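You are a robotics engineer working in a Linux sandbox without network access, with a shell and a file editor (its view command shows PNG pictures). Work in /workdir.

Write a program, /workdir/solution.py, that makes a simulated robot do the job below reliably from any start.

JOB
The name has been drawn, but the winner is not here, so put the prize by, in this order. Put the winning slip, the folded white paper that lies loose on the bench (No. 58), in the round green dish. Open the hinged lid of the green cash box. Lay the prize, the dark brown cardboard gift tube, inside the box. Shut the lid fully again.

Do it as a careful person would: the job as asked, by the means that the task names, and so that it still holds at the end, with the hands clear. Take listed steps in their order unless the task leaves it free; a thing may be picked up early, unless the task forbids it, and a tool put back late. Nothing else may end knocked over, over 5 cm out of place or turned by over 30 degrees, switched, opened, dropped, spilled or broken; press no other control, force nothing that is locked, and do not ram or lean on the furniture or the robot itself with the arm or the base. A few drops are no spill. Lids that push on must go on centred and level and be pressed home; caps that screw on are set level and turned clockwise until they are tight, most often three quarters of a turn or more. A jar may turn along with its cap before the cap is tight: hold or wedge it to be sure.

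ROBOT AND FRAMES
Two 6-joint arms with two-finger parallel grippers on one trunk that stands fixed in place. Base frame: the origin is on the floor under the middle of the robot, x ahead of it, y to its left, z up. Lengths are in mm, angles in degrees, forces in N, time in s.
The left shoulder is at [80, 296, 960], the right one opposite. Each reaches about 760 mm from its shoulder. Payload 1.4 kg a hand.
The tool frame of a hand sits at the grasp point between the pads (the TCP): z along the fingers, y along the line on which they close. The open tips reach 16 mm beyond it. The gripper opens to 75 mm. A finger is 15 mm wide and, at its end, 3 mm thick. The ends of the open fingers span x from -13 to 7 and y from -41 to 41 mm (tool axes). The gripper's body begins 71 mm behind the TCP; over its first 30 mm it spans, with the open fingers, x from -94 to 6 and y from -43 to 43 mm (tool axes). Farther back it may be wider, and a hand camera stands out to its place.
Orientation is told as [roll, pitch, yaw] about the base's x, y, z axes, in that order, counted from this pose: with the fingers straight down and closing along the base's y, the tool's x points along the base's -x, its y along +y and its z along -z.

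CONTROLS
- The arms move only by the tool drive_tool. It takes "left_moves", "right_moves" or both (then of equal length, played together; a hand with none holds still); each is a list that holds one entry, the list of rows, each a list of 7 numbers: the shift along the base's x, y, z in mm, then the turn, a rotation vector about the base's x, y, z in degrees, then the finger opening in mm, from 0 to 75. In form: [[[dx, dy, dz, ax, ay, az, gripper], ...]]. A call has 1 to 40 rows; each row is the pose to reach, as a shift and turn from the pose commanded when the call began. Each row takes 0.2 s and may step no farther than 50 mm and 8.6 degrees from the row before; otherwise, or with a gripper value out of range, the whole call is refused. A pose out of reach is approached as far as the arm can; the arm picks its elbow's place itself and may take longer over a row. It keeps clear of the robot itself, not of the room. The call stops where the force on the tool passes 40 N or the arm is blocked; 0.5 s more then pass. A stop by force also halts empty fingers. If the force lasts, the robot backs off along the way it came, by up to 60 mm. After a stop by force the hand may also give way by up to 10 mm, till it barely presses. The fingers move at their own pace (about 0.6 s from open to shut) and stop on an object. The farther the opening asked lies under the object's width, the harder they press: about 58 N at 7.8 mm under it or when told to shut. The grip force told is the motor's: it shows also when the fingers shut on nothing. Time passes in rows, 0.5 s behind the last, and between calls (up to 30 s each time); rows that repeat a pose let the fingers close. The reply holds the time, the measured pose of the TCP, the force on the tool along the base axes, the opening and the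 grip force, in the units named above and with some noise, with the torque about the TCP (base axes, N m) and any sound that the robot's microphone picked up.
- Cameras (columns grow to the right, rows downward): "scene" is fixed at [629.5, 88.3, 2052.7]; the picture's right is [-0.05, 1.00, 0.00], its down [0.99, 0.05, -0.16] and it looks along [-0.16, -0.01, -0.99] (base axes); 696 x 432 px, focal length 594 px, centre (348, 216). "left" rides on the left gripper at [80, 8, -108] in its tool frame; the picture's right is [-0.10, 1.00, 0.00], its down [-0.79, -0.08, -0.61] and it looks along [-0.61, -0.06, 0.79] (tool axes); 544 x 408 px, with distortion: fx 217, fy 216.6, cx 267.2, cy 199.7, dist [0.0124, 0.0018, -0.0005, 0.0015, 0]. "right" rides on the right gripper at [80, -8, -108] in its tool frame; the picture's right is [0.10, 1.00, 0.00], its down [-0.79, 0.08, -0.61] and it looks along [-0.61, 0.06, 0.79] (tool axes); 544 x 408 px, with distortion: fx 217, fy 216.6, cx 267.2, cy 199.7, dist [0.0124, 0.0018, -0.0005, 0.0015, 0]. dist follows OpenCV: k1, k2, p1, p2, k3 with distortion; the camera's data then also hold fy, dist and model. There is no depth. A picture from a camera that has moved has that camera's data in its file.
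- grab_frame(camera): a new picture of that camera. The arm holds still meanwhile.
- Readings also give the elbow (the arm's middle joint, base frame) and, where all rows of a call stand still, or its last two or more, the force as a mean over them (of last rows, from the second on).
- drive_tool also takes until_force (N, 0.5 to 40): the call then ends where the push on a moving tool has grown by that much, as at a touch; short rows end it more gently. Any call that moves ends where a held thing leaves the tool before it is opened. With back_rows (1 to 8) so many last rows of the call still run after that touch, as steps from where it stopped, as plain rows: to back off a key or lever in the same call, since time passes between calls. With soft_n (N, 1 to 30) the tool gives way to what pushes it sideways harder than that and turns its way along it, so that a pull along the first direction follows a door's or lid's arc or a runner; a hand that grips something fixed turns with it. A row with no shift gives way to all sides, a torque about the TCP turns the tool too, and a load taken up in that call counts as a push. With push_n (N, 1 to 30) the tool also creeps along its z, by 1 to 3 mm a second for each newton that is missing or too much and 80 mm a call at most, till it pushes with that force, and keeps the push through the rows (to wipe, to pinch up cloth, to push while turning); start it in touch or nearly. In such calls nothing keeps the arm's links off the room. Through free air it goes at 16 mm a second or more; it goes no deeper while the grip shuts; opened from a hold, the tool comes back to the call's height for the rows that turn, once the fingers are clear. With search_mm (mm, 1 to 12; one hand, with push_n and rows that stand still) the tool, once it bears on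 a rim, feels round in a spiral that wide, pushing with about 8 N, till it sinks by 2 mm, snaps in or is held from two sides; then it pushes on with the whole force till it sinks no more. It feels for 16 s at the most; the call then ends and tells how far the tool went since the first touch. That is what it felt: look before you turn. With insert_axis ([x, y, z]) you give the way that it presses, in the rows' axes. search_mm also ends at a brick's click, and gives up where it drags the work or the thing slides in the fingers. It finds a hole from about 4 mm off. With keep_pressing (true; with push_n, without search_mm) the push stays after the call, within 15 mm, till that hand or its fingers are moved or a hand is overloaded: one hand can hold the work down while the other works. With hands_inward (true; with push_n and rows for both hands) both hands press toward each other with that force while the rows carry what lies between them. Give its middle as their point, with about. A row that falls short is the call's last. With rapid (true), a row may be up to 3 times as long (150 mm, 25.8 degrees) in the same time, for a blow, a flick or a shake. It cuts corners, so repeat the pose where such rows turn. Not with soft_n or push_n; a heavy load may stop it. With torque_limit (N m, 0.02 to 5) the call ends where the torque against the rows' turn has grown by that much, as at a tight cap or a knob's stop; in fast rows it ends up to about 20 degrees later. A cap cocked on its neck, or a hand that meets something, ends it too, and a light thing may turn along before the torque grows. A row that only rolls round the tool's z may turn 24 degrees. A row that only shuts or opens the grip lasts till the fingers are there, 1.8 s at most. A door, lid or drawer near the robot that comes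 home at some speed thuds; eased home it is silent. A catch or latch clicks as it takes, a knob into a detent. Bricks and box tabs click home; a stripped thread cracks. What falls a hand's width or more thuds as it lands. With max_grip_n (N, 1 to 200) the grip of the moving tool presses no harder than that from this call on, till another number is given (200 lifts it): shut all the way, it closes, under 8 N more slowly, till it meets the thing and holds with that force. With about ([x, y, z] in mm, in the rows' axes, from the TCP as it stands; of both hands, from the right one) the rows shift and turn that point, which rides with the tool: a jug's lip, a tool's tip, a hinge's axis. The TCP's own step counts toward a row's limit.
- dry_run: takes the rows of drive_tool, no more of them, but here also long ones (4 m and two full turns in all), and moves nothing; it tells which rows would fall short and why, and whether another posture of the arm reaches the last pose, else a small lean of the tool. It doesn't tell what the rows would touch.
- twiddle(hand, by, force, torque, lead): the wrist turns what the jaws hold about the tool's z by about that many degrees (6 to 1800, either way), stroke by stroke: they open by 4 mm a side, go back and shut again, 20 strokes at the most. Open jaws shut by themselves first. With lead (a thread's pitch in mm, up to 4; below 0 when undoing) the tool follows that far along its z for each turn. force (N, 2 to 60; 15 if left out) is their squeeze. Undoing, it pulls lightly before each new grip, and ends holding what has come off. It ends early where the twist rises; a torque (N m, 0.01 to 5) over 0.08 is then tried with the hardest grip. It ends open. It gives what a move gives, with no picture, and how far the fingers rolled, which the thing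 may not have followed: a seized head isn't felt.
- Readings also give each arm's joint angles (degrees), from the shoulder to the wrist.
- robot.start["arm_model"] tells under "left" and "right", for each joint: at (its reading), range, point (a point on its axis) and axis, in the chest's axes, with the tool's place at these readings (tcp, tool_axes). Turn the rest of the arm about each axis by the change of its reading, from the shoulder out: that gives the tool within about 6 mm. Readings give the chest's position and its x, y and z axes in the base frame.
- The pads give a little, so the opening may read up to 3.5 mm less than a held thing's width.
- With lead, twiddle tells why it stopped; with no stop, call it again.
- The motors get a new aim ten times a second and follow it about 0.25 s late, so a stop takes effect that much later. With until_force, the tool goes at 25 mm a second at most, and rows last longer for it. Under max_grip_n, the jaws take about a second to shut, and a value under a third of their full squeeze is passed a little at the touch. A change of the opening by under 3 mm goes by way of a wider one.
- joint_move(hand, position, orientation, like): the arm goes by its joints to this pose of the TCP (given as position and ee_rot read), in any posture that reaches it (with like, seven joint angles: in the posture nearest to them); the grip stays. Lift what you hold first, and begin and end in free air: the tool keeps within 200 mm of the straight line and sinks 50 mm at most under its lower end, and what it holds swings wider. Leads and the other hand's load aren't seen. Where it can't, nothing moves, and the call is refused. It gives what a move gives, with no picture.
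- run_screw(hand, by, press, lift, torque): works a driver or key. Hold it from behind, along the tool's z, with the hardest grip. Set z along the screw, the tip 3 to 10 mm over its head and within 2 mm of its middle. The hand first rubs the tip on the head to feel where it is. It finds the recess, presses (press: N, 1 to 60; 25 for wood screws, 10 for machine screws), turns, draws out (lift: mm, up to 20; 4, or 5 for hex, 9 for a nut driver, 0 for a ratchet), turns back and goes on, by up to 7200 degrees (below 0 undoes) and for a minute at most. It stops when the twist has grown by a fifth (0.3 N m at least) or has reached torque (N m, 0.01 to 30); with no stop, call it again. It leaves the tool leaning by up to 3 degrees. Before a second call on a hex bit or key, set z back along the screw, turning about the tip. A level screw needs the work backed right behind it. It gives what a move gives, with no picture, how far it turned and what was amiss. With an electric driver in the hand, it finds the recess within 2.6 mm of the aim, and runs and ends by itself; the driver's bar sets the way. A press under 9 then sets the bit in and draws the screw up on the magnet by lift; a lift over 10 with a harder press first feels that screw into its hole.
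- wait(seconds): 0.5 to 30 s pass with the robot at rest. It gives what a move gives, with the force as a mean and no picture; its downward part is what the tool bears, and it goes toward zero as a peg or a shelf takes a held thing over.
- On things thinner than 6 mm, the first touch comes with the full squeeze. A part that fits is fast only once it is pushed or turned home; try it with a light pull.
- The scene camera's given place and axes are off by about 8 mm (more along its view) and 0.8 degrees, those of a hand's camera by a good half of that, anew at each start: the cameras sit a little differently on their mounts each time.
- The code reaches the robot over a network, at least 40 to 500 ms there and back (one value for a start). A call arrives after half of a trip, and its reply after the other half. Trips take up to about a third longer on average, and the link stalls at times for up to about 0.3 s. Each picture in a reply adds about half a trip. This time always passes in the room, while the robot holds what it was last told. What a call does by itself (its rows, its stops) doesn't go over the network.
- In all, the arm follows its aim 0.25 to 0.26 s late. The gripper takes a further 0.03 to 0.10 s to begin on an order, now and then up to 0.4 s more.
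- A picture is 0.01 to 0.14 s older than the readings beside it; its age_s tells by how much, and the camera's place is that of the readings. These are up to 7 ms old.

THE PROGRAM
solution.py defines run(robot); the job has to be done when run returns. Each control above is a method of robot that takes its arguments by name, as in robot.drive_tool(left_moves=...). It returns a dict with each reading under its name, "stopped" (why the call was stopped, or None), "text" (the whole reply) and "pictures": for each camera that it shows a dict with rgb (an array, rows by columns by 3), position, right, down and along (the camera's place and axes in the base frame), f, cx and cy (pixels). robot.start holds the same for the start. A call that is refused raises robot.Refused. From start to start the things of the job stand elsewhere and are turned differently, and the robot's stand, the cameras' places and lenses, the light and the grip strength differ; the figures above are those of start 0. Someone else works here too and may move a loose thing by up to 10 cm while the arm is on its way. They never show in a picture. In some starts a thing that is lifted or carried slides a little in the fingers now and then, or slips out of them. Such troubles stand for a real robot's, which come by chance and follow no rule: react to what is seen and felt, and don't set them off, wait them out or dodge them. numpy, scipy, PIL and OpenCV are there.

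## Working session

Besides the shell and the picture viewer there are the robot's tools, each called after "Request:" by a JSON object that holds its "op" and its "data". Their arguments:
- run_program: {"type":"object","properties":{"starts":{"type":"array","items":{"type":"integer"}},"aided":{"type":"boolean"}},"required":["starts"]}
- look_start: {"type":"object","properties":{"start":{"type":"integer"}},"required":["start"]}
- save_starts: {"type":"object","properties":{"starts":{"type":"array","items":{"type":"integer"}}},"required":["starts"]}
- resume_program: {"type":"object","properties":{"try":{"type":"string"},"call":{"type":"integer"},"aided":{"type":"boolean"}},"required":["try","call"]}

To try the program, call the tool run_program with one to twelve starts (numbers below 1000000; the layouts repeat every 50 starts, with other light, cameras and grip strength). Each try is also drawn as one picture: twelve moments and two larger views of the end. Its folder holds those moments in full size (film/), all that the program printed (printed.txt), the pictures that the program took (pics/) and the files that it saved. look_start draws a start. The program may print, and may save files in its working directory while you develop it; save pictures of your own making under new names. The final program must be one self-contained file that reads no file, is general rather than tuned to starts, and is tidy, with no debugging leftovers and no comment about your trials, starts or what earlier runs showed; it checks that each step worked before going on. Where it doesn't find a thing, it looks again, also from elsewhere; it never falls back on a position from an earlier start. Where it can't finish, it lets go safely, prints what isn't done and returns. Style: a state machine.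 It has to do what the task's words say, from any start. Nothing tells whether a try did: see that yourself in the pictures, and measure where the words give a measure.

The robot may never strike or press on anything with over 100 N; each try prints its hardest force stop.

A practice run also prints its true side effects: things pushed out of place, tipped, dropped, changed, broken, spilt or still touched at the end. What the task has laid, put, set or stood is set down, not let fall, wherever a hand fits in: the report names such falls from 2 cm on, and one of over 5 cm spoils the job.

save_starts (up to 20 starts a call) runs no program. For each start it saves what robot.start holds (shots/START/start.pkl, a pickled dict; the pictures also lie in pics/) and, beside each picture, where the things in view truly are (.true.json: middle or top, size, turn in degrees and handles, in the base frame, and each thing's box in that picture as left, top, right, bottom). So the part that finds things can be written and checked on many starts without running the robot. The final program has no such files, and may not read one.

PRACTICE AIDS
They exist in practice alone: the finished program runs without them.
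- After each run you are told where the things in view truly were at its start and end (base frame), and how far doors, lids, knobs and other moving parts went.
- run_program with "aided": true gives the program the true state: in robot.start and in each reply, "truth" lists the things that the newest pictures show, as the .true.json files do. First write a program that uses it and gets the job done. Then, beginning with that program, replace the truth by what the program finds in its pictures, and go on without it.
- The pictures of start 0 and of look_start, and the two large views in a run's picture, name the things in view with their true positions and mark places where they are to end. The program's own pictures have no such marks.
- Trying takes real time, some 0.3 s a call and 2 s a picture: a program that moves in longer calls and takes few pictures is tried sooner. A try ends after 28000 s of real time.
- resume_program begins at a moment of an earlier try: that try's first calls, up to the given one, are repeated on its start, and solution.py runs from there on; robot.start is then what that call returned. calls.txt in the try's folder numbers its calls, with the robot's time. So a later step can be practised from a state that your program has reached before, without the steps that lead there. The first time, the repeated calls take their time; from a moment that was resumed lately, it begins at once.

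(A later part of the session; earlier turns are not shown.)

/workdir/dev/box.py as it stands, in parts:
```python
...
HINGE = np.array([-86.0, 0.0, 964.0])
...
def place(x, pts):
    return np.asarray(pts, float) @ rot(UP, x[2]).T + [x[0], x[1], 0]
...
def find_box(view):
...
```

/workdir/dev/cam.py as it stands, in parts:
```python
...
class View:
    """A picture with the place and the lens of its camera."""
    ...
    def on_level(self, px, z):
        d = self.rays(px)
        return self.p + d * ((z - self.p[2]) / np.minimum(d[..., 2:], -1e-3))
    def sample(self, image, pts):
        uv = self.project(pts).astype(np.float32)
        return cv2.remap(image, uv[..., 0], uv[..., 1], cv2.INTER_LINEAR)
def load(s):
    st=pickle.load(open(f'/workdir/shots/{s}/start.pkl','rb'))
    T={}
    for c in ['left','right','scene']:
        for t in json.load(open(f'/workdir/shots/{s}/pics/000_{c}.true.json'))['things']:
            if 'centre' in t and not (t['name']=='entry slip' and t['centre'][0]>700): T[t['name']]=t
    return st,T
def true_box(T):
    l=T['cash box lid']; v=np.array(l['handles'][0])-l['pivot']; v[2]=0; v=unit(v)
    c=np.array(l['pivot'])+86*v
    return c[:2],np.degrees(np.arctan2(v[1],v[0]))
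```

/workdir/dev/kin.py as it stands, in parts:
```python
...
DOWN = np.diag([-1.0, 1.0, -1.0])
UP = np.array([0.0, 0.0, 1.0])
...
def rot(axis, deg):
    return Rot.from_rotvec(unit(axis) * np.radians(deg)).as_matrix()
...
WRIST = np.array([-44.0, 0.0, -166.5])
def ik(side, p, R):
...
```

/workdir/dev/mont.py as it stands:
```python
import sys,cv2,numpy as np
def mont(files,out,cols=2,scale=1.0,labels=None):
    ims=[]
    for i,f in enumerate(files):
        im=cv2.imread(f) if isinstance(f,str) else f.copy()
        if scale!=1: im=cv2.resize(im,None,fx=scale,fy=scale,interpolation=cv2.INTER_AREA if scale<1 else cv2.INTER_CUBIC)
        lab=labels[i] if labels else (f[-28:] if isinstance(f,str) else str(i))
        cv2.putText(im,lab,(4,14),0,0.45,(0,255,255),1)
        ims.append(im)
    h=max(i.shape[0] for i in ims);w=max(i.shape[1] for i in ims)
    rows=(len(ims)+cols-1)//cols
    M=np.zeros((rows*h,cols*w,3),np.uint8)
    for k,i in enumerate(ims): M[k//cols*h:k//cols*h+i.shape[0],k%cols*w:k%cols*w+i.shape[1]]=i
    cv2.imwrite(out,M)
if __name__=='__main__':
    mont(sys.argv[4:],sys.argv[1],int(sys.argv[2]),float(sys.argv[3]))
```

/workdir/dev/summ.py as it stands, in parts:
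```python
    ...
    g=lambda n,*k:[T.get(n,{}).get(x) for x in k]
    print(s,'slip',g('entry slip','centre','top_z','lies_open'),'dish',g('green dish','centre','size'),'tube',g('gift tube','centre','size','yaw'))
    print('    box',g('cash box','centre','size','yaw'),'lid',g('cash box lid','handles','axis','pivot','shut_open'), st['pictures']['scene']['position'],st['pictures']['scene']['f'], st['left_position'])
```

```bash
cd /workdir; cut -c1-230 runs/006_start2/printed.txt | sed -n 7,52p | grep -v 'grab right\|grab left'; ls runs/006_start2/pics/*.png | tr '\n' ' '; python3 - <<'E'
import pickle,cv2,sys
sys.path.insert(0,'dev')
from mont import mont
L=pickle.load(open('runs/006_start2/log.pkl','rb'))
I=[(i,t,r['pictures'][t]['rgb'][...,::-1]) for i,(t,r) in enumerate(L) if t in('left','right','scene')]
I=[x for x in I if x[0] in (11,12,13,33,34,35,44,45,46,49)]
mont([x[2] if x[1]=='scene' else x[2][::-1,::-1] for x in I],'dev/m1.png',3,0.9,[str(x[:2]) for x in I])
E
```

```text
   fix (array([-13.3,  14.5,   3.7,   0.9,  -3. ,   0.1]), np.float32(0.8329168), 4705, array([1.1, 1.9, 1. , 0.2, 0.2, 0.3]))
6 left t 14.1 aim [ 468.  152. 1018.] err [ 4.  -0.4  8.9] [ 0.4 -1.2 -0.1] F [-0.3, 0.6, 1.2] open 35.0 0.1 q [ 24.  12.  89.  37. 103.  15.]  
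7 left t 15.8 aim [ 468.  152. 1007.] err [ 0.7  0.  -1.1] [ 0.2 -0.  -0.2] F [2.7, -0.5, 3.2] open 35.0 0.0 q [ 24.  12.  93.  34. 102.  16.]  
8 left t 17.0 aim [ 468.  152. 1005.] err [ 0.7 -0.3  0.8] [-0.2 -0.3  0.1] F [0.9, -0.4, 2.0] open 35.0 0.5 q [ 24.  12.  94.  34. 102.  16.]  
9 left t 18.8 aim [ 468.  151. 1006.] err [0.3 0.8 0.2] [ 0.1 -0.   0.1] F [0.0, 0.3, 2.1] open 7.7 54.2 q [ 24.  12.  94.  34. 102.  16.]  
10 left t 22.6 aim [ 471.  198. 1052.] err [ 0.6 -8.4 -7. ] [-0.6  0.4 -1.5] F [7.1, -3.0, 1.1] open 7.7 53.9 q [  3.   6. 101.  24.  60.  30.]  
   fix (array([-12.9,  11. ,   2.2,   1.6,  -3. ,   1.1]), np.float32(0.89863366), 2789, array([2.6, 2.7, 2.9, 0.4, 0.4, 0.5]))
12 grab scene [(31.1, [492.0, 222.0, 964.0], [-1.0, 0.08, 0.0])]
14 left t 26.5 aim [ 472.  190. 1045.] err [-0.9  6.8 -0.4] [ 0.1 -0.1  0.8] F [3.3, -0.2, 0.9] open 34.7 0.0 q [  2.   6. 102.  24.  60.  29.]  ['heard: click']
15 left t 28.6 aim [ 473.  222. 1080.] err [-3.   0.4 -1.1] [0.6 0.8 0.3] F [0.0, -0.3, -0.4] open 34.7 0.1 q [-2.  6. 93. 34. 58. 27.]  
16 grab scene [(-0.0, [492.0, 222.0, 964.0], [-1.0, 0.08, 0.0])]
17 left t 31.4 aim [ 468.  152. 1018.] err [-0.3 -2.7  7.8] [-0.8 -0.6 -0.3] F [0.0, 1.0, 1.3] open 34.7 0.1 q [ 24.  12.  90.  37. 102.  16.]  
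18 left t 33.0 aim [ 468.  152. 1007.] err [-1.   0.7 -0.5] [ 0.  -0.  -0.2] F [-1.3, -0.4, 1.2] open 34.7 0.1 q [ 24.  12.  94.  34. 102.  16.]  
19 left t 34.2 aim [ 468.  152. 1005.] err [-0.6  0.   0.9] [ 0.2  0.1 -0. ] F [-3.3, 2.6, -0.6] open 34.7 0.1 q [ 24.  12.  93.  34. 102.  16.]  
20 left t 36.1 aim [ 467.  152. 1006.] err [1.4 1.9 0.3] [ 0.3 -0.3  0.1] F [-3.3, 1.2, 1.4] open 7.7 54.9 q [ 24.  12.  93.  34. 103.  15.]  
21 left t 41.3 aim [ 474.  233. 1060.] err [ 1.1 -4.9 -0.5] [ 0.   0.2 -1. ] F [1.3, -2.9, 2.2] open 7.7 54.2 q [ -8.   7. 107.  11.  40.  42.]  
   fix (array([-15.9,  12.4,   2.5,   1.5,  -2.9,   1. ]), np.float32(0.8112563), 6197, array([1.6, 1.2, 2.2, 0.2, 0.3, 0.3]))
23 grab scene [(54.4, [491.0, 224.0, 964.0], [-1.0, 0.08, 0.0])]
25 left t 45.3 aim [ 475.  228. 1060.] err [ 0.1  4.7 -2.8] [0.  0.  0.5] F [1.2, -0.6, 1.6] open 34.7 0.1 q [ -9.   7. 108.  11.  40.  42.]  ['heard: click']
26 left t 47.3 aim [ 476.  263. 1078.] err [-1.3  1.1 -4.9] [0.1 0.1 0.1] F [-3.6, -1.2, -1.6] open 34.7 0.1 q [-14.   8. 102.  19.  37.  38.]  
27 grab scene [(-0.0, [491.0, 224.0, 964.0], [-1.0, 0.08, 0.0])]
28 left t 50.9 aim [ 468.  152. 1018.] err [-1.2 -0.9  5.7] [-0.7  0.2 -0.1] F [2.3, -1.0, 1.5] open 34.7 0.0 q [ 24.  12.  90.  38. 102.  16.]  
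29 left t 52.5 aim [ 468.  152. 1007.] err [0.5 0.2 0.4] [-0.  -0.1  0.1] F [0.8, 0.2, 2.2] open 34.7 0.0 q [ 24.  12.  93.  34. 102.  16.]  
30 left t 53.8 aim [ 468.  152. 1005.] err [ 1.4 -0.2  0.8] [-0.  -0.2  0.1] F [-0.2, 0.7, 2.2] open 34.7 0.1 q [ 24.  12.  93.  34. 102.  16.]  
31 left t 55.6 aim [ 469.  151. 1006.] err [0.3 2.3 0.3] [ 0.6 -0.1  0.4] F [-1.7, 0.9, 2.3] open 7.4 53.9 q [ 24.  12.  93.  34. 103.  16.]  
32 left t 61.8 aim [ 475.  258. 1058.] err [ 2.9 -4.3  0.9] [ 0.5 -0.9  0.3] F [2.2, -0.5, 3.8] open 7.4 54.0 q [-14.  10. 116. -12.  30.  60.]  
   fix (array([-16.8,  12.4,   3. ,   1.5,  -2.8,   1.4]), np.float32(0.80491424), 8256, array([1.4, 1. , 1.7, 0.2, 0.3, 0.3]))
34 grab scene [(69.3, [490.0, 225.0, 964.0], [-1.0, 0.07, 0.0])]
36 left t 65.9 aim [ 478.  253. 1059.] err [-1.4  2.1 -0.6] [-0.3  0.  -0.3] F [-0.1, -0.3, 2.0] open 34.8 0.0 q [-14.  10. 116. -12.  29.  60.]  ['heard: click']
37 left t 67.9 aim [ 478.  291. 1068.] err [-4.7 -0.9 -5.2] [-0.1  0.4  0.1] F [-3.6, -2.3, -0.6] open 34.8 0.0 q [-20.  12. 111.  -3.  24.  55.]  
38 grab scene [(-0.0, [490.0, 225.0, 964.0], [-1.0, 0.07, 0.0])]
39 left t 71.8 aim [ 468.  152. 1018.] err [3.1 0.1 5.3] [-0.6  0.1 -0.1] F [0.0, 1.3, 1.8] open 34.8 0.1 q [ 24.  13.  89.  38. 102.  16.]  
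40 left t 73.4 aim [ 468.  152. 1007.] err [ 1.3  0.3 -0.9] [-0.1  0.2  0.1] F [4.4, -1.3, 3.9] open 34.8 0.0 q [ 24.  12.  93.  34. 102.  16.]  
41 left t 74.6 aim [ 468.  152. 1005.] err [1.2 0.1 0.9] [-0.  -0.3  0.2] F [2.2, -1.1, 3.9] open 34.8 0.3 q [ 24.  12.  94.  34. 103.  16.]  
42 left t 76.6 aim [ 469.  152. 1006.] err [-0.3  2.8  0. ] [ 1.1 -0.3  0.6] F [2.6, -0.8, 3.3] open 7.6 54.3 q [ 24.  12.  94.  34. 104.  16.]  
43 left t 83.7 aim [ 477.  277. 1052.] err [ 2.2 -0.5  0.8] [-1.5  0.2  0.4] F [3.3, 0.4, 2.9] open 7.2 54.0 q [-18.  17. 123. -44.  23.  86.]  
   fix (array([-18.9,  12.1,   4.6,   1.1,  -2.7,   1.6]), np.float32(0.8122449), 7364, array([1.2, 1.3, 1.5, 0.4, 0.2, 0.4]))
45 grab scene [(82.1, [488.0, 226.0, 964.0], [-1.0, 0.06, 0.0])]
runs/006_start2/pics/000_left.png runs/006_start2/pics/000_right.png runs/006_start2/pics/000_scene.png runs/006_start2/pics/002_scene.png runs/006_start2/pics/006_left.png runs/006_start2/pics/014_left.png runs/006_start2/pics/015_scene.png runs/006_start2/pics/016_right.png runs/006_start2/pics/019_scene.png runs/006_start2/pics/027_left.png runs/006_start2/pics/028_scene.png runs/006_start2/pics/029_right.png runs/006_start2/pics/032_scene.png runs/006_start2/pics/040_left.png runs/006_start2/pics/041_scene.png runs/006_start2/pics/042_right.png runs/006_start2/pics/045_scene.png runs/006_start2/pics/053_left.png runs/006_start2/pics/054_scene.png runs/006_start2/pics/055_right.png runs/006_start2/pics/058_scene.png 
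```

View /workdir/dev/m1.png

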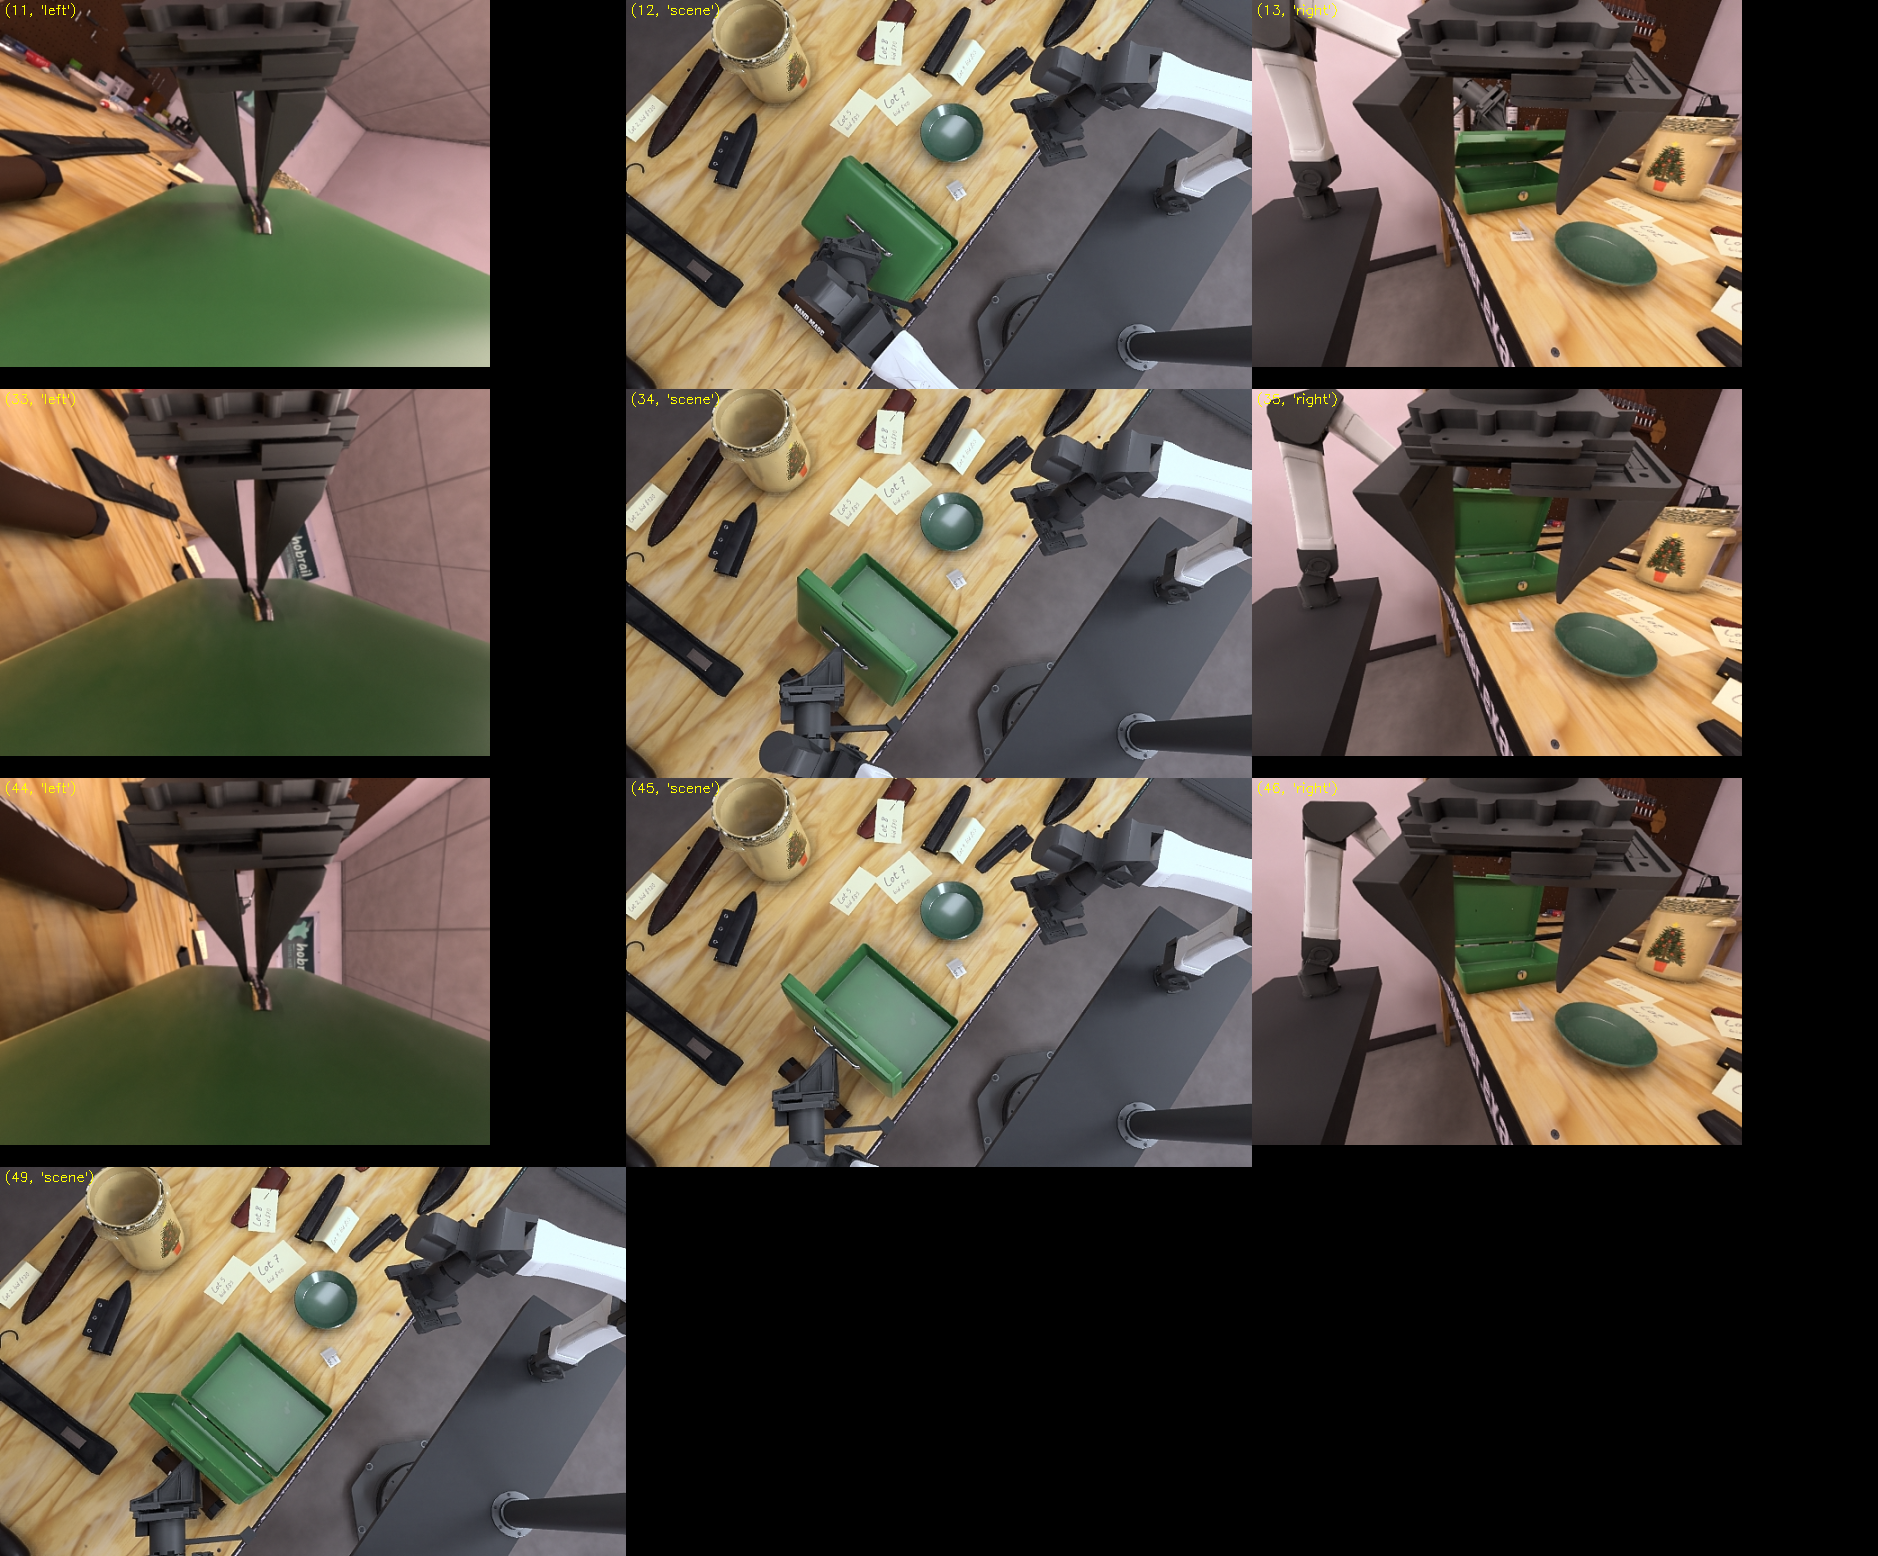

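```bash
cd /workdir; cat > dev/plan0.py <<'E'
from fing import *
LO = np.array([-110, -60, 20, -88, 2, -118.]); HI = np.array([110, 118, 165, 88, 178, 118.])
def turns(axis, deg):
    deg = np.asarray(deg, float)
    return Rot.from_rotvec(np.radians(deg).reshape(-1, 1) * np.asarray(axis, float)).as_matrix().reshape(deg.shape + (3, 3))
def hand_balls(opening):
    B = []
    for s in (1, -1):
        for z, back, thick in [(13, -3, 3), (4, -12, 5), (-6, -19, 7), (-16, -26, 9), (-27, -35, 13), (-39, -46, 16), (-52, -61, 20), (-65, -82, 23)]:
            r = thick / 2
            for x in np.linspace(6 - r, back + r, 2 + int(-back / 22)):
                B.append((x, s * (opening / 2 + r), z, r))
    B += [(x, y, -86, 16) for x in (-9, -32, -56, -79) for y in (-32, -11, 11, 32)]
    B += [(-44, 0, z, 31) for z in (-115, -140, -165)] + [(-80, 0, -112, 18)]
    B += [(x, 0, -110, 12) for x in (-5, 12, 29, 46, 63)] + [(84, 0, -113, 22)]
    return np.array(B, float)
def arm_balls(side, p, R, q, opening):
    s = 1.0 if side == 'left' else -1.0
    H = hand_balls(opening)
    pts = p[..., None, :] + H[:, :3] @ np.swapaxes(R, -1, -2)
    az = np.radians(-s * q[..., 0]); upper = np.radians(90 - q[..., 1]); fore = upper - np.radians(q[..., 2] - 13.76); pitch = fore - np.radians(q[..., 3] + 13.76)
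    d = lambda a: np.stack([np.cos(az) * np.cos(a), np.sin(az) * np.cos(a), np.sin(a)], -1)
    w = p + R @ WRIST; j4 = w - 74 * d(pitch); up = d(pitch + np.pi / 2)
    more = [w + 40 * up, w + 72 * up, j4, j4 + 40 * up + 25 * d(pitch)] + [j4 - k * d(fore - np.radians(13.76)) for k in (45, 90, 135, 180)]
    return np.concatenate([pts, np.stack(more, -2)], -2).astype(np.float32), np.r_[H[:, 3], 33, 35, 42, 30, 38, 35, 35, 35].astype(np.float32)
def slab(P, mid, half):
    d = np.abs(P - np.float32(mid)) - np.float32(half)
    return np.linalg.norm(np.maximum(d, 0), axis=-1) + np.minimum(d.max(-1), 0)
def lid_frame(x, a):
    return place(x, HINGE), rot(UP, x[2]) @ turns([0, 1, 0], -np.asarray(a))
def box_gap(P, x, a, lid=True):
    Q = (P - np.float32([x[0], x[1], 0])) @ rot(UP, x[2]).astype(np.float32)
    low = np.clip(963 - Q[..., 2], 0, 53)
    d = np.hypot(slab(Q[..., :2], [0, 0], [82, 123]) + low * 0.113, np.maximum(Q[..., 2] - 963, 0)) - 1
    d = np.minimum(d, P[..., 2] - 910)
    if not lid: return d
    o, L = lid_frame(x, a); Q = (P - o.astype(np.float32)) @ L.astype(np.float32)
    return np.minimum(d, slab(Q, [88, 0, 14], [87, 124, 14]))
def slack(q, span):
    return np.minimum(np.minimum(q - LO, HI - q)[..., [0, 1, 3, 4, 5]].min(-1), np.minimum((516 - span) / 2, HI[2] - q[..., 2]))
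HANDLE = np.array([86., 0, 35.5]); TIP = np.array([1., 0, 9])
E
cat > dev/t6.py <<'E'
import sys; sys.path.insert(0,'dev')
from plan0 import *
np.set_printoptions(precision=0,suppress=True,linewidth=200)
A=np.array([0,30,60,88,100]); PH=np.arange(-60,61,5); TH=np.arange(-45,81,5)
for s in range(50):
    st,T=load(s); c,a=true_box(T); x=[*c,a]; out=[]
    for h in('left','right'):
        best=(999,)
        for flip in(90,-90):
          for u in (-30,0,30):
            o,L=lid_frame(x,A); G=turns(UP,flip)@turns([0,1,0],-TH)@DOWN
            R=lid_frame(x,A[:,None]+PH)[1][:,:,None]@G
            p=(o+L@(HANDLE+[0,u,0]))[:,None,None]-R@TIP
            q,sp=ik(h,p,R); ok=slack(q,sp)>4
            for i in range(len(A)):
                k=ok[i].copy(); P,r=arm_balls(h,p[i][k],R[i][k],q[i][k],8)
                g=(box_gap(P,x,A[i])-r); ok[i][k]=(g[:,r>7].min(1)>4)
            cost=np.where(ok,abs(PH)[None,:,None],99); ph=PH[cost.argmin(1)]; cost=cost.min(1)
            tot=cost[:4].max(0)+0.01*cost.sum(0); j=tot.argmin()
            if tot[j]<best[0]: best=(tot[j],flip,u,TH[j],np.where(cost[:,j]<99,ph[:,j],99))
        out.append(f'{h[0]} '+('-' if best[0]>98 else f'{best[1]} u{best[2]} th{best[3]} {best[4]}'))
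    print(s,np.array(x),' | '.join(out))
E
python3 dev/t6.py
```

```text
0 [587. 185. 142.] l - | r -90 u30 th80 [ 0  0  0 10 99]
1 [ 583.   63. -178.] l - | r -
2 [486. 135. -95.] l 90 u-30 th55 [0 0 0 0 0] | r -
3 [519.  55. -80.] l 90 u-30 th40 [0 0 0 0 0] | r 90 u-30 th75 [0 0 0 0 0]
4 [563. 103. 178.] l - | r -
5 [616. 159. 175.] l - | r -
6 [584. 166. -68.] l 90 u-30 th35 [0 0 0 0 0] | r -
7 [555. 155. -91.] l 90 u-30 th45 [0 0 0 0 0] | r -
8 [542. 171.  -2.] l 90 u-30 th-40 [5 0 0 0 0] | r 90 u-30 th75 [0 0 0 0 0]
9 [605.  68.  80.] l -90 u30 th65 [0 0 0 0 0] | r -90 u30 th70 [0 0 0 0 0]
10 [637. 193. -96.] l 90 u-30 th50 [0 0 0 0 0] | r -
11 [571.  86. 159.] l - | r -
12 [574. 127. -81.] l 90 u-30 th35 [0 0 0 0 0] | r -
13 [533.  43. -31.] l -90 u30 th-35 [25  0  0  0  0] | r 90 u-30 th40 [0 0 0 0 0]
14 [ 518.  228. -177.] l - | r -
15 [ 535.  131. -101.] l 90 u-30 th50 [0 0 0 0 0] | r -
16 [559. 260.  -3.] l 90 u-30 th-35 [15  0  0  0 -5] | r 90 u-30 th60 [45 15  0  0  0]
17 [668. 212.  -5.] l 90 u-30 th-10 [40  5  0  0  0] | r -
18 [527. 172.  -1.] l 90 u0 th-40 [5 0 0 0 0] | r 90 u-30 th70 [0 0 0 0 0]
19 [542. 171.  -5.] l 90 u-30 th-35 [10  0  0  0  0] | r 90 u-30 th70 [0 0 0 0 0]
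20 [592. 153. -84.] l 90 u-30 th40 [0 0 0 0 0] | r -
21 [589.  44. -97.] l 90 u-30 th40 [0 0 0 0 0] | r -
22 [577. 116.  28.] l -90 u0 th45 [0 0 0 0 0] | r 90 u-30 th15 [45 15  0  0  0]
23 [ 510.   80. -100.] l 90 u-30 th45 [0 0 0 0 0] | r -
24 [604.  74.  81.] l -90 u30 th65 [0 0 0 0 0] | r -90 u30 th70 [0 0 0 0 0]
25 [521. 121. -83.] l 90 u-30 th45 [0 0 0 0 0] | r -
26 [528. 188. -18.] l -90 u30 th-35 [10  0  0  0 -5] | r 90 u-30 th60 [0 0 0 0 0]
27 [673. -75.  -5.] l -90 u30 th50 [50 20  0  0  0] | r 90 u-30 th65 [30  0  0  0  0]
28 [574. 132.  81.] l -90 u30 th60 [0 0 0 0 0] | r -90 u30 th80 [0 0 0 0 0]
29 [589.  70. -77.] l 90 u-30 th45 [0 0 0 0 0] | r 90 u-30 th80 [ 0  0  0  0 99]
30 [ 494.   53. -179.] l - | r -
31 [531. 161. -77.] l 90 u-30 th45 [0 0 0 0 0] | r -
32 [622. 137.  79.] l -90 u30 th60 [0 0 0 0 0] | r -90 u30 th80 [20  0  0  0  0]
33 [672.  59.  76.] l -90 u30 th65 [0 0 0 0 0] | r -90 u30 th80 [10  0  0  0  0]
34 [ 525.   71. -101.] l 90 u-30 th45 [0 0 0 0 0] | r -
35 [532. 109. -91.] l 90 u-30 th40 [0 0 0 0 0] | r -
36 [563. 173.  36.] l -90 u-30 th40 [0 0 0 0 0] | r 90 u-30 th10 [55 20  0  0  0]
37 [569.  88. 179.] l - | r -
38 [439. 248. -81.] l 90 u-30 th65 [0 0 0 0 0] | r -
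39 [ 453.   47. -104.] l 90 u-30 th50 [0 0 0 0 0] | r -
40 [ 582.  176. -107.] l 90 u-30 th60 [0 0 0 0 0] | r -
41 [540.  35. 177.] l - | r -
42 [620. 246. 104.] l -90 u30 th70 [0 0 0 0 0] | r -
43 [585. 198. -87.] l 90 u-30 th45 [0 0 0 0 0] | r -
44 [487. 178. -37.] l 90 u30 th20 [  5   0   0   0 -15] | r 90 u-30 th50 [0 0 0 0 0]
45 [620. 131. -87.] l 90 u-30 th40 [0 0 0 0 0] | r -
46 [602. 158. -12.] l 90 u-30 th-30 [30  0  0  0  0] | r 90 u-30 th80 [0 0 0 0 0]
47 [462. 144. -86.] l 90 u-30 th55 [0 0 0 0 0] | r -
48 [ 546.  146. -102.] l 90 u-30 th55 [0 0 0 0 0] | r -
49 [588. 180. 166.] l - | r -
```

```bash
cd /workdir; cat > dev/t7.py <<'E'
import sys; sys.path.insert(0,'dev')
from plan0 import *
np.set_printoptions(precision=0,suppress=True,linewidth=200)
rng=np.random.default_rng(0)
TH=np.arange(-40,71,10); S=np.array([-50,-25,0])
def poses(c,yaw,th,ph,s):
    F=turns(UP,yaw); R=F@turns([1,0,0],ph)@turns([0,1,0],-th)@DOWN
    return c+F[...,0]*s[...,None]-R@[-2,0,5],R,F
def ev(h,p,R,x,a,op):
    q,sp=ik(h,p,R); sl=slack(q,sp); k=sl>3; g=np.full(len(p),-99.)
    P,r=arm_balls(h,p[k],R[k],q[k],op); d=box_gap(P,x,a)-r; g[k]=d.min(1) if k.any() else 0
    return g
for s in range(50):
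    st,T=load(s); c,a=true_box(T); x=[*c,a]; out=[]
    tc=np.array(T['gift tube']['centre']); ty=T['gift tube']['yaw']
    for h in('left','right'):
        g=np.stack(np.meshgrid(TH,S,[0,180],np.arange(-30,31,10),indexing='ij'),-1).reshape(-1,4).astype(float)
        p,R,F=poses(tc,ty+g[:,2],g[:,0],g[:,3],g[:,1]); p[:,2]+=10
        pick=ev(h,p,R,x,105,56).reshape(len(TH),len(S),-1); pk=pick.max(2)
        pk0=ev(h,p,R,x,0,56).max()
        n=500; N=n*len(TH)*len(S); dy=rng.uniform(-42,42,N); ey=np.radians(abs(dy))
        loc=np.stack([rng.uniform(-1,1,N)*np.maximum(70-81*np.sin(ey)-20*np.cos(ey),0),rng.uniform(-1,1,N)*(110-81*np.cos(ey)-20*np.sin(ey)),np.full(N,940)],1)
        ph=rng.uniform(-50,50,N)
        p,R,F=poses(place(x,loc),a+dy+rng.choice([90,-90],N),np.repeat(TH,n*len(S))*1.,ph,np.tile(np.repeat(S,n),len(TH))*1.)
        pl=ev(h,p,R,x,105,50).reshape(len(TH),len(S),-1); j=pl.argmax(2); pl=pl.max(2)
        both=np.minimum(pk,pl); i=np.unravel_index(both.argmax(),both.shape)
        out.append(f'{h[0]} pick0 {pk0:.0f} pick {pk.max():.0f} place {pl.max():.0f} both {both.max():.0f} th{TH[i[0]]} s{S[i[1]]} ph{ph.reshape(len(TH),len(S),-1)[i][j[i]]:.0f}')
    print(s,np.array(x),tc[:2],ty,' | '.join(out))
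E
time python3 dev/t7.py
```

```text
0 [587. 185. 142.] [449. 440.] -30.0 l pick0 21 pick 21 place 20 both 18 th20 s-50 ph1 | r pick0 -99 pick -99 place 12 both -99 th-40 s-50 ph2
1 [ 583.   63. -178.] [476. 335.] 96.0 l pick0 23 pick 23 place 18 both 18 th30 s-25 ph-1 | r pick0 -27 pick -27 place 15 both -27 th70 s-50 ph-49
2 [486. 135. -95.] [494. 336.] 175.0 l pick0 20 pick 15 place 20 both 15 th0 s-50 ph1 | r pick0 -99 pick -99 place 17 both -99 th-40 s-50 ph-32
3 [519.  55. -80.] [414. 404.] 37.0 l pick0 21 pick 21 place 20 both 19 th20 s-50 ph-0 | r pick0 -27 pick -27 place 18 both -27 th70 s-50 ph-49
4 [563. 103. 178.] [459. 343.] -100.0 l pick0 22 pick 23 place 20 both 20 th-30 s-50 ph-5 | r pick0 -5 pick -5 place 18 both -5 th60 s-50 ph-45
5 [616. 159. 175.] [506. 335.] 176.0 l pick0 19 pick 20 place 16 both 16 th40 s-25 ph5 | r pick0 -99 pick -99 place 4 both -99 th-40 s-50 ph-24
6 [584. 166. -68.] [399. 373.] -4.0 l pick0 21 pick 21 place 21 both 18 th20 s-50 ph1 | r pick0 -99 pick -99 place 16 both -99 th-40 s-50 ph-43
7 [555. 155. -91.] [410. 427.] -41.0 l pick0 23 pick 23 place 19 both 19 th10 s-25 ph0 | r pick0 -99 pick -99 place 17 both -99 th-40 s-50 ph-45
8 [542. 171.  -2.] [417. 373.] 148.0 l pick0 21 pick 19 place 19 both 18 th30 s-50 ph0 | r pick0 -99 pick -99 place 17 both -99 th-40 s-50 ph43
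9 [605.  68.  80.] [391. 144.] -66.0 l pick0 21 pick 21 place 18 both 18 th30 s-50 ph-0 | r pick0 16 pick 17 place 18 both 5 th30 s-25 ph36
10 [637. 193. -96.] [497. 393.] -147.0 l pick0 20 pick 18 place 18 both 18 th40 s-50 ph-1 | r pick0 -99 pick -99 place -5 both -99 th-40 s-50 ph-44
11 [571.  86. 159.] [453. 329.] 108.0 l pick0 23 pick 23 place 17 both 17 th-40 s-50 ph-12 | r pick0 -99 pick -99 place 18 both -99 th-40 s-50 ph25
12 [574. 127. -81.] [497. 387.] 153.0 l pick0 20 pick 20 place 19 both 19 th10 s-50 ph-1 | r pick0 -99 pick -99 place 18 both -99 th-40 s-50 ph-39
13 [533.  43. -31.] [457. 254.] -168.0 l pick0 20 pick 18 place 14 both 13 th30 s-50 ph-5 | r pick0 9 pick 9 place 18 both 9 th50 s-50 ph-1
14 [ 518.  228. -177.] [413. 422.] 14.0 l pick0 21 pick 21 place 21 both 21 th-10 s-50 ph-0 | r pick0 -99 pick -99 place 10 both -99 th-40 s-50 ph49
15 [ 535.  131. -101.] [502. 326.] 32.0 l pick0 20 pick 11 place 19 both 11 th0 s-25 ph-11 | r pick0 -24 pick -20 place 16 both -20 th60 s-50 ph44
16 [559. 260.  -3.] [421. 204.] 96.0 l pick0 16 pick -15 place 19 both -15 th0 s0 ph-5 | r pick0 9 pick -7 place -6 both -7 th60 s-50 ph-22
17 [668. 212.  -5.] [491. 440.] -155.0 l pick0 20 pick 20 place -11 both -11 th20 s0 ph-26 | r pick0 -99 pick -99 place -22 both -99 th-40 s-50 ph11
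18 [527. 172.  -1.] [367. 238.] -93.0 l pick0 23 pick 8 place 20 both 7 th-20 s0 ph-0 | r pick0 18 pick 5 place 18 both 5 th50 s-50 ph-1
19 [542. 171.  -5.] [372. 463.] -126.0 l pick0 21 pick 21 place 19 both 19 th0 s0 ph-3 | r pick0 -99 pick -99 place 18 both -99 th-40 s-50 ph37
20 [592. 153. -84.] [412. 378.] 78.0 l pick0 23 pick 21 place 19 both 19 th-10 s0 ph5 | r pick0 -5 pick -5 place 14 both -5 th60 s-50 ph44
21 [589.  44. -97.] [376. 269.] -13.0 l pick0 21 pick 20 place 18 both 18 th30 s-50 ph-0 | r pick0 -99 pick -99 place 18 both -99 th-40 s-50 ph-31
22 [577. 116.  28.] [457. 409.] -18.0 l pick0 20 pick 20 place 19 both 18 th30 s-25 ph0 | r pick0 -99 pick -99 place -12 both -99 th-40 s-50 ph46
23 [ 510.   80. -100.] [521. 416.] -43.0 l pick0 23 pick 23 place 19 both 19 th10 s-50 ph0 | r pick0 -99 pick -99 place 18 both -99 th-40 s-50 ph-25
24 [604.  74.  81.] [418. 390.] -136.0 l pick0 21 pick 21 place 18 both 18 th30 s-25 ph0 | r pick0 -27 pick -27 place 17 both -27 th70 s-50 ph-50
25 [521. 121. -83.] [540. 417.] 86.0 l pick0 23 pick 22 place 20 both 19 th-20 s-50 ph5 | r pick0 -99 pick -99 place 18 both -99 th-40 s-50 ph-20
26 [528. 188. -18.] [345. 400.] 88.0 l pick0 23 pick 23 place 21 both 21 th-10 s0 ph0 | r pick0 -5 pick -5 place 18 both -5 th60 s-50 ph-48
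27 [673. -75.  -5.] [489. 171.] 21.0 l pick0 20 pick 20 place -19 both -19 th60 s-50 ph-4 | r pick0 18 pick 18 place 3 both 3 th50 s-50 ph-24
28 [574. 132.  81.] [479. 296.] 8.0 l pick0 18 pick 20 place 19 both 19 th10 s-50 ph-2 | r pick0 -5 pick -5 place 15 both -5 th60 s-50 ph33
29 [589.  70. -77.] [453. 346.] -82.0 l pick0 23 pick 23 place 18 both 18 th30 s-50 ph1 | r pick0 -27 pick -38 place 18 both -38 th70 s-50 ph50
30 [ 494.   53. -179.] [374. 345.] -129.0 l pick0 21 pick 21 place 21 both 21 th-10 s0 ph0 | r pick0 9 pick 9 place 18 both 9 th50 s-50 ph3
31 [531. 161. -77.] [467. 381.] -164.0 l pick0 20 pick 20 place 21 both 20 th0 s-50 ph-1 | r pick0 -99 pick -99 place 18 both -99 th-40 s-50 ph-43
32 [622. 137.  79.] [397. 339.] -111.0 l pick0 23 pick 23 place 18 both 18 th30 s-25 ph-0 | r pick0 5 pick 5 place 2 both -1 th50 s-50 ph15
33 [672.  59.  76.] [453. 353.] 87.0 l pick0 23 pick 23 place 18 both 18 th40 s-50 ph1 | r pick0 -5 pick -5 place -2 both -5 th60 s-50 ph40
34 [ 525.   71. -101.] [352. 278.] 78.0 l pick0 23 pick 23 place 19 both 19 th10 s-50 ph1 | r pick0 18 pick 18 place 18 both 17 th50 s-50 ph2
35 [532. 109. -91.] [409. 303.] -150.0 l pick0 21 pick 18 place 21 both 18 th0 s0 ph5 | r pick0 13 pick 13 place 18 both 13 th50 s-50 ph-1
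36 [563. 173.  36.] [410. 414.] 168.0 l pick0 21 pick 21 place 20 both 19 th20 s-25 ph0 | r pick0 -99 pick -99 place -19 both -99 th-40 s-50 ph-46
37 [569.  88. 179.] [518. 358.] 170.0 l pick0 20 pick 20 place 18 both 18 th30 s-25 ph-0 | r pick0 -99 pick -99 place 17 both -99 th-40 s-50 ph38
38 [439. 248. -81.] [374. 445.] 59.0 l pick0 21 pick 12 place 20 both 12 th-20 s0 ph12 | r pick0 -99 pick -99 place 15 both -99 th-40 s-50 ph-42
39 [ 453.   47. -104.] [409. 290.] -41.0 l pick0 21 pick 21 place 20 both 20 th-10 s-25 ph1 | r pick0 -99 pick -99 place 22 both -99 th-40 s-50 ph-15
40 [ 582.  176. -107.] [481. 399.] 169.0 l pick0 20 pick 19 place 19 both 18 th20 s-50 ph1 | r pick0 -99 pick -99 place 3 both -99 th-40 s-50 ph-46
41 [540.  35. 177.] [489. 257.] -50.0 l pick0 20 pick 20 place 20 both 18 th40 s-50 ph-1 | r pick0 -99 pick -99 place 18 both -99 th-40 s-50 ph12
42 [620. 246. 104.] [378. 440.] -90.0 l pick0 23 pick 23 place 19 both 19 th20 s-50 ph-0 | r pick0 -99 pick -99 place -7 both -99 th-40 s-50 ph-49
43 [585. 198. -87.] [411. 436.] 6.0 l pick0 21 pick 21 place 19 both 19 th10 s-50 ph1 | r pick0 -99 pick -99 place 4 both -99 th-40 s-50 ph-25
44 [487. 178. -37.] [433. 414.] 9.0 l pick0 20 pick 18 place 22 both 18 th30 s-50 ph-2 | r pick0 -99 pick -99 place 18 both -99 th-40 s-50 ph-48
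45 [620. 131. -87.] [491. 321.] 91.0 l pick0 23 pick 19 place 18 both 14 th20 s-25 ph-10 | r pick0 -22 pick -22 place 9 both -22 th60 s-50 ph-36
46 [602. 158. -12.] [542. 361.] 177.0 l pick0 19 pick 15 place 8 both 8 th10 s-25 ph20 | r pick0 -99 pick -99 place 9 both -99 th-40 s-50 ph28
47 [462. 144. -86.] [508. 412.] -79.0 l pick0 23 pick 21 place 20 both 20 th-10 s-50 ph-1 | r pick0 -99 pick -99 place 18 both -99 th-40 s-50 ph-22
48 [ 546.  146. -102.] [408. 346.] 4.0 l pick0 21 pick 19 place 19 both 19 th20 s-50 ph0 | r pick0 -99 pick -99 place 13 both -99 th-40 s-50 ph-37
49 [588. 180. 166.] [447. 443.] 9.0 l pick0 20 pick 20 place 18 both 18 th30 s-25 ph-1 | r pick0 -99 pick -99 place 8 both -99 th-40 s-50 ph-9
real	0m6.841s
user	0m6.623s
sys	0m0.384s
```

```bash
cd /workdir; python3 - <<'E'
import sys; sys.path.insert(0,'dev')
from fing import *; from mont import mont
np.set_printoptions(precision=0,suppress=True,linewidth=200)
ims=[];sl=[];o=[]
for s in range(50):
    st,T=load(s); V=View(st['pictures']['scene']); c,a=true_box(T); off=np.r_[find_box(V)[0][:2]-c,0]
    g=np.stack(np.meshgrid(np.arange(-100,100,1.),np.arange(-40,40,1.),[0]),-1)[:,:,0]
    t=T['gift tube']; A=V.sample(V.rgb,g@rot(UP,t['yaw']).T+t['centre']+off); B=V.sample(V.rgb,g[:,60:140]+T['entry slip']['centre']+off)
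    ims.append(np.hstack([A,B])[...,::-1].copy())
    if s%3==0: o.append(f"{s} {np.median(A[28:52,40:160].reshape(-1,3),0)} {np.median(B[32:48,30:50].reshape(-1,3),0)} {np.median(B.reshape(-1,3),0)}")
    if s in (27,18,42):
        g=np.stack(np.meshgrid(np.arange(1150,0,-2.5),np.arange(950,-700,-2.5),[910],indexing='ij'),-1)[:,:,0]
        sl.append(V.sample(V.rgb,g)[...,::-1].copy())
    if s==27: print(V.on_level([[1295-696,10],[1272-696,210]],0))
print(' | '.join(o))
mont(ims,'dev/m1.png',7); mont(sl,'dev/m2.png',3)
a=cv2.imread('dev/m1.png');b=cv2.imread('dev/m2.png'); cv2.imwrite('dev/m1.png',np.vstack([a,b[:,:a.shape[1]]]))
E
```

```text
[[-808.  612.   -0.]
 [  54.  712.    0.]]
0 [60. 38. 29.] [186. 168. 159.] [214. 168. 112.] | 3 [62. 40. 34.] [206. 194. 195.] [214. 182. 137.] | 6 [65. 46. 41.] [205. 186. 188.] [220. 177. 130.] | 9 [79. 52. 41.] [231. 211. 202.] [224. 176. 121.] | 12 [67. 44. 35.] [193. 175. 167.] [203. 166. 112.] | 15 [62. 40. 31.] [206. 186. 175.] [211. 171. 115.] | 18 [114.  74.  56.] [255. 255. 253.] [255. 254. 190.] | 21 [48. 30. 23.] [171. 153. 141.] [180. 142.  96.] | 24 [63. 42. 35.] [208. 193. 189.] [225. 188. 132.] | 27 [55. 35. 28.] [188. 167. 161.] [181. 140.  97.] | 30 [66. 60. 59.] [220. 204. 191.] [224. 188. 130.] | 33 [81. 56. 47.] [234. 222. 220.] [244. 212. 155.] | 36 [92. 56. 44.] [240. 201. 187.] [253. 199. 141.] | 39 [90. 64. 53.] [228. 214. 204.] [237. 205. 144.] | 42 [66. 43. 33.] [199. 178. 170.] [209. 168. 116.] | 45 [71. 44. 34.] [210. 179. 171.] [230. 173. 118.] | 48 [64. 43. 34.] [207. 188. 180.] [210. 173. 118.]
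```

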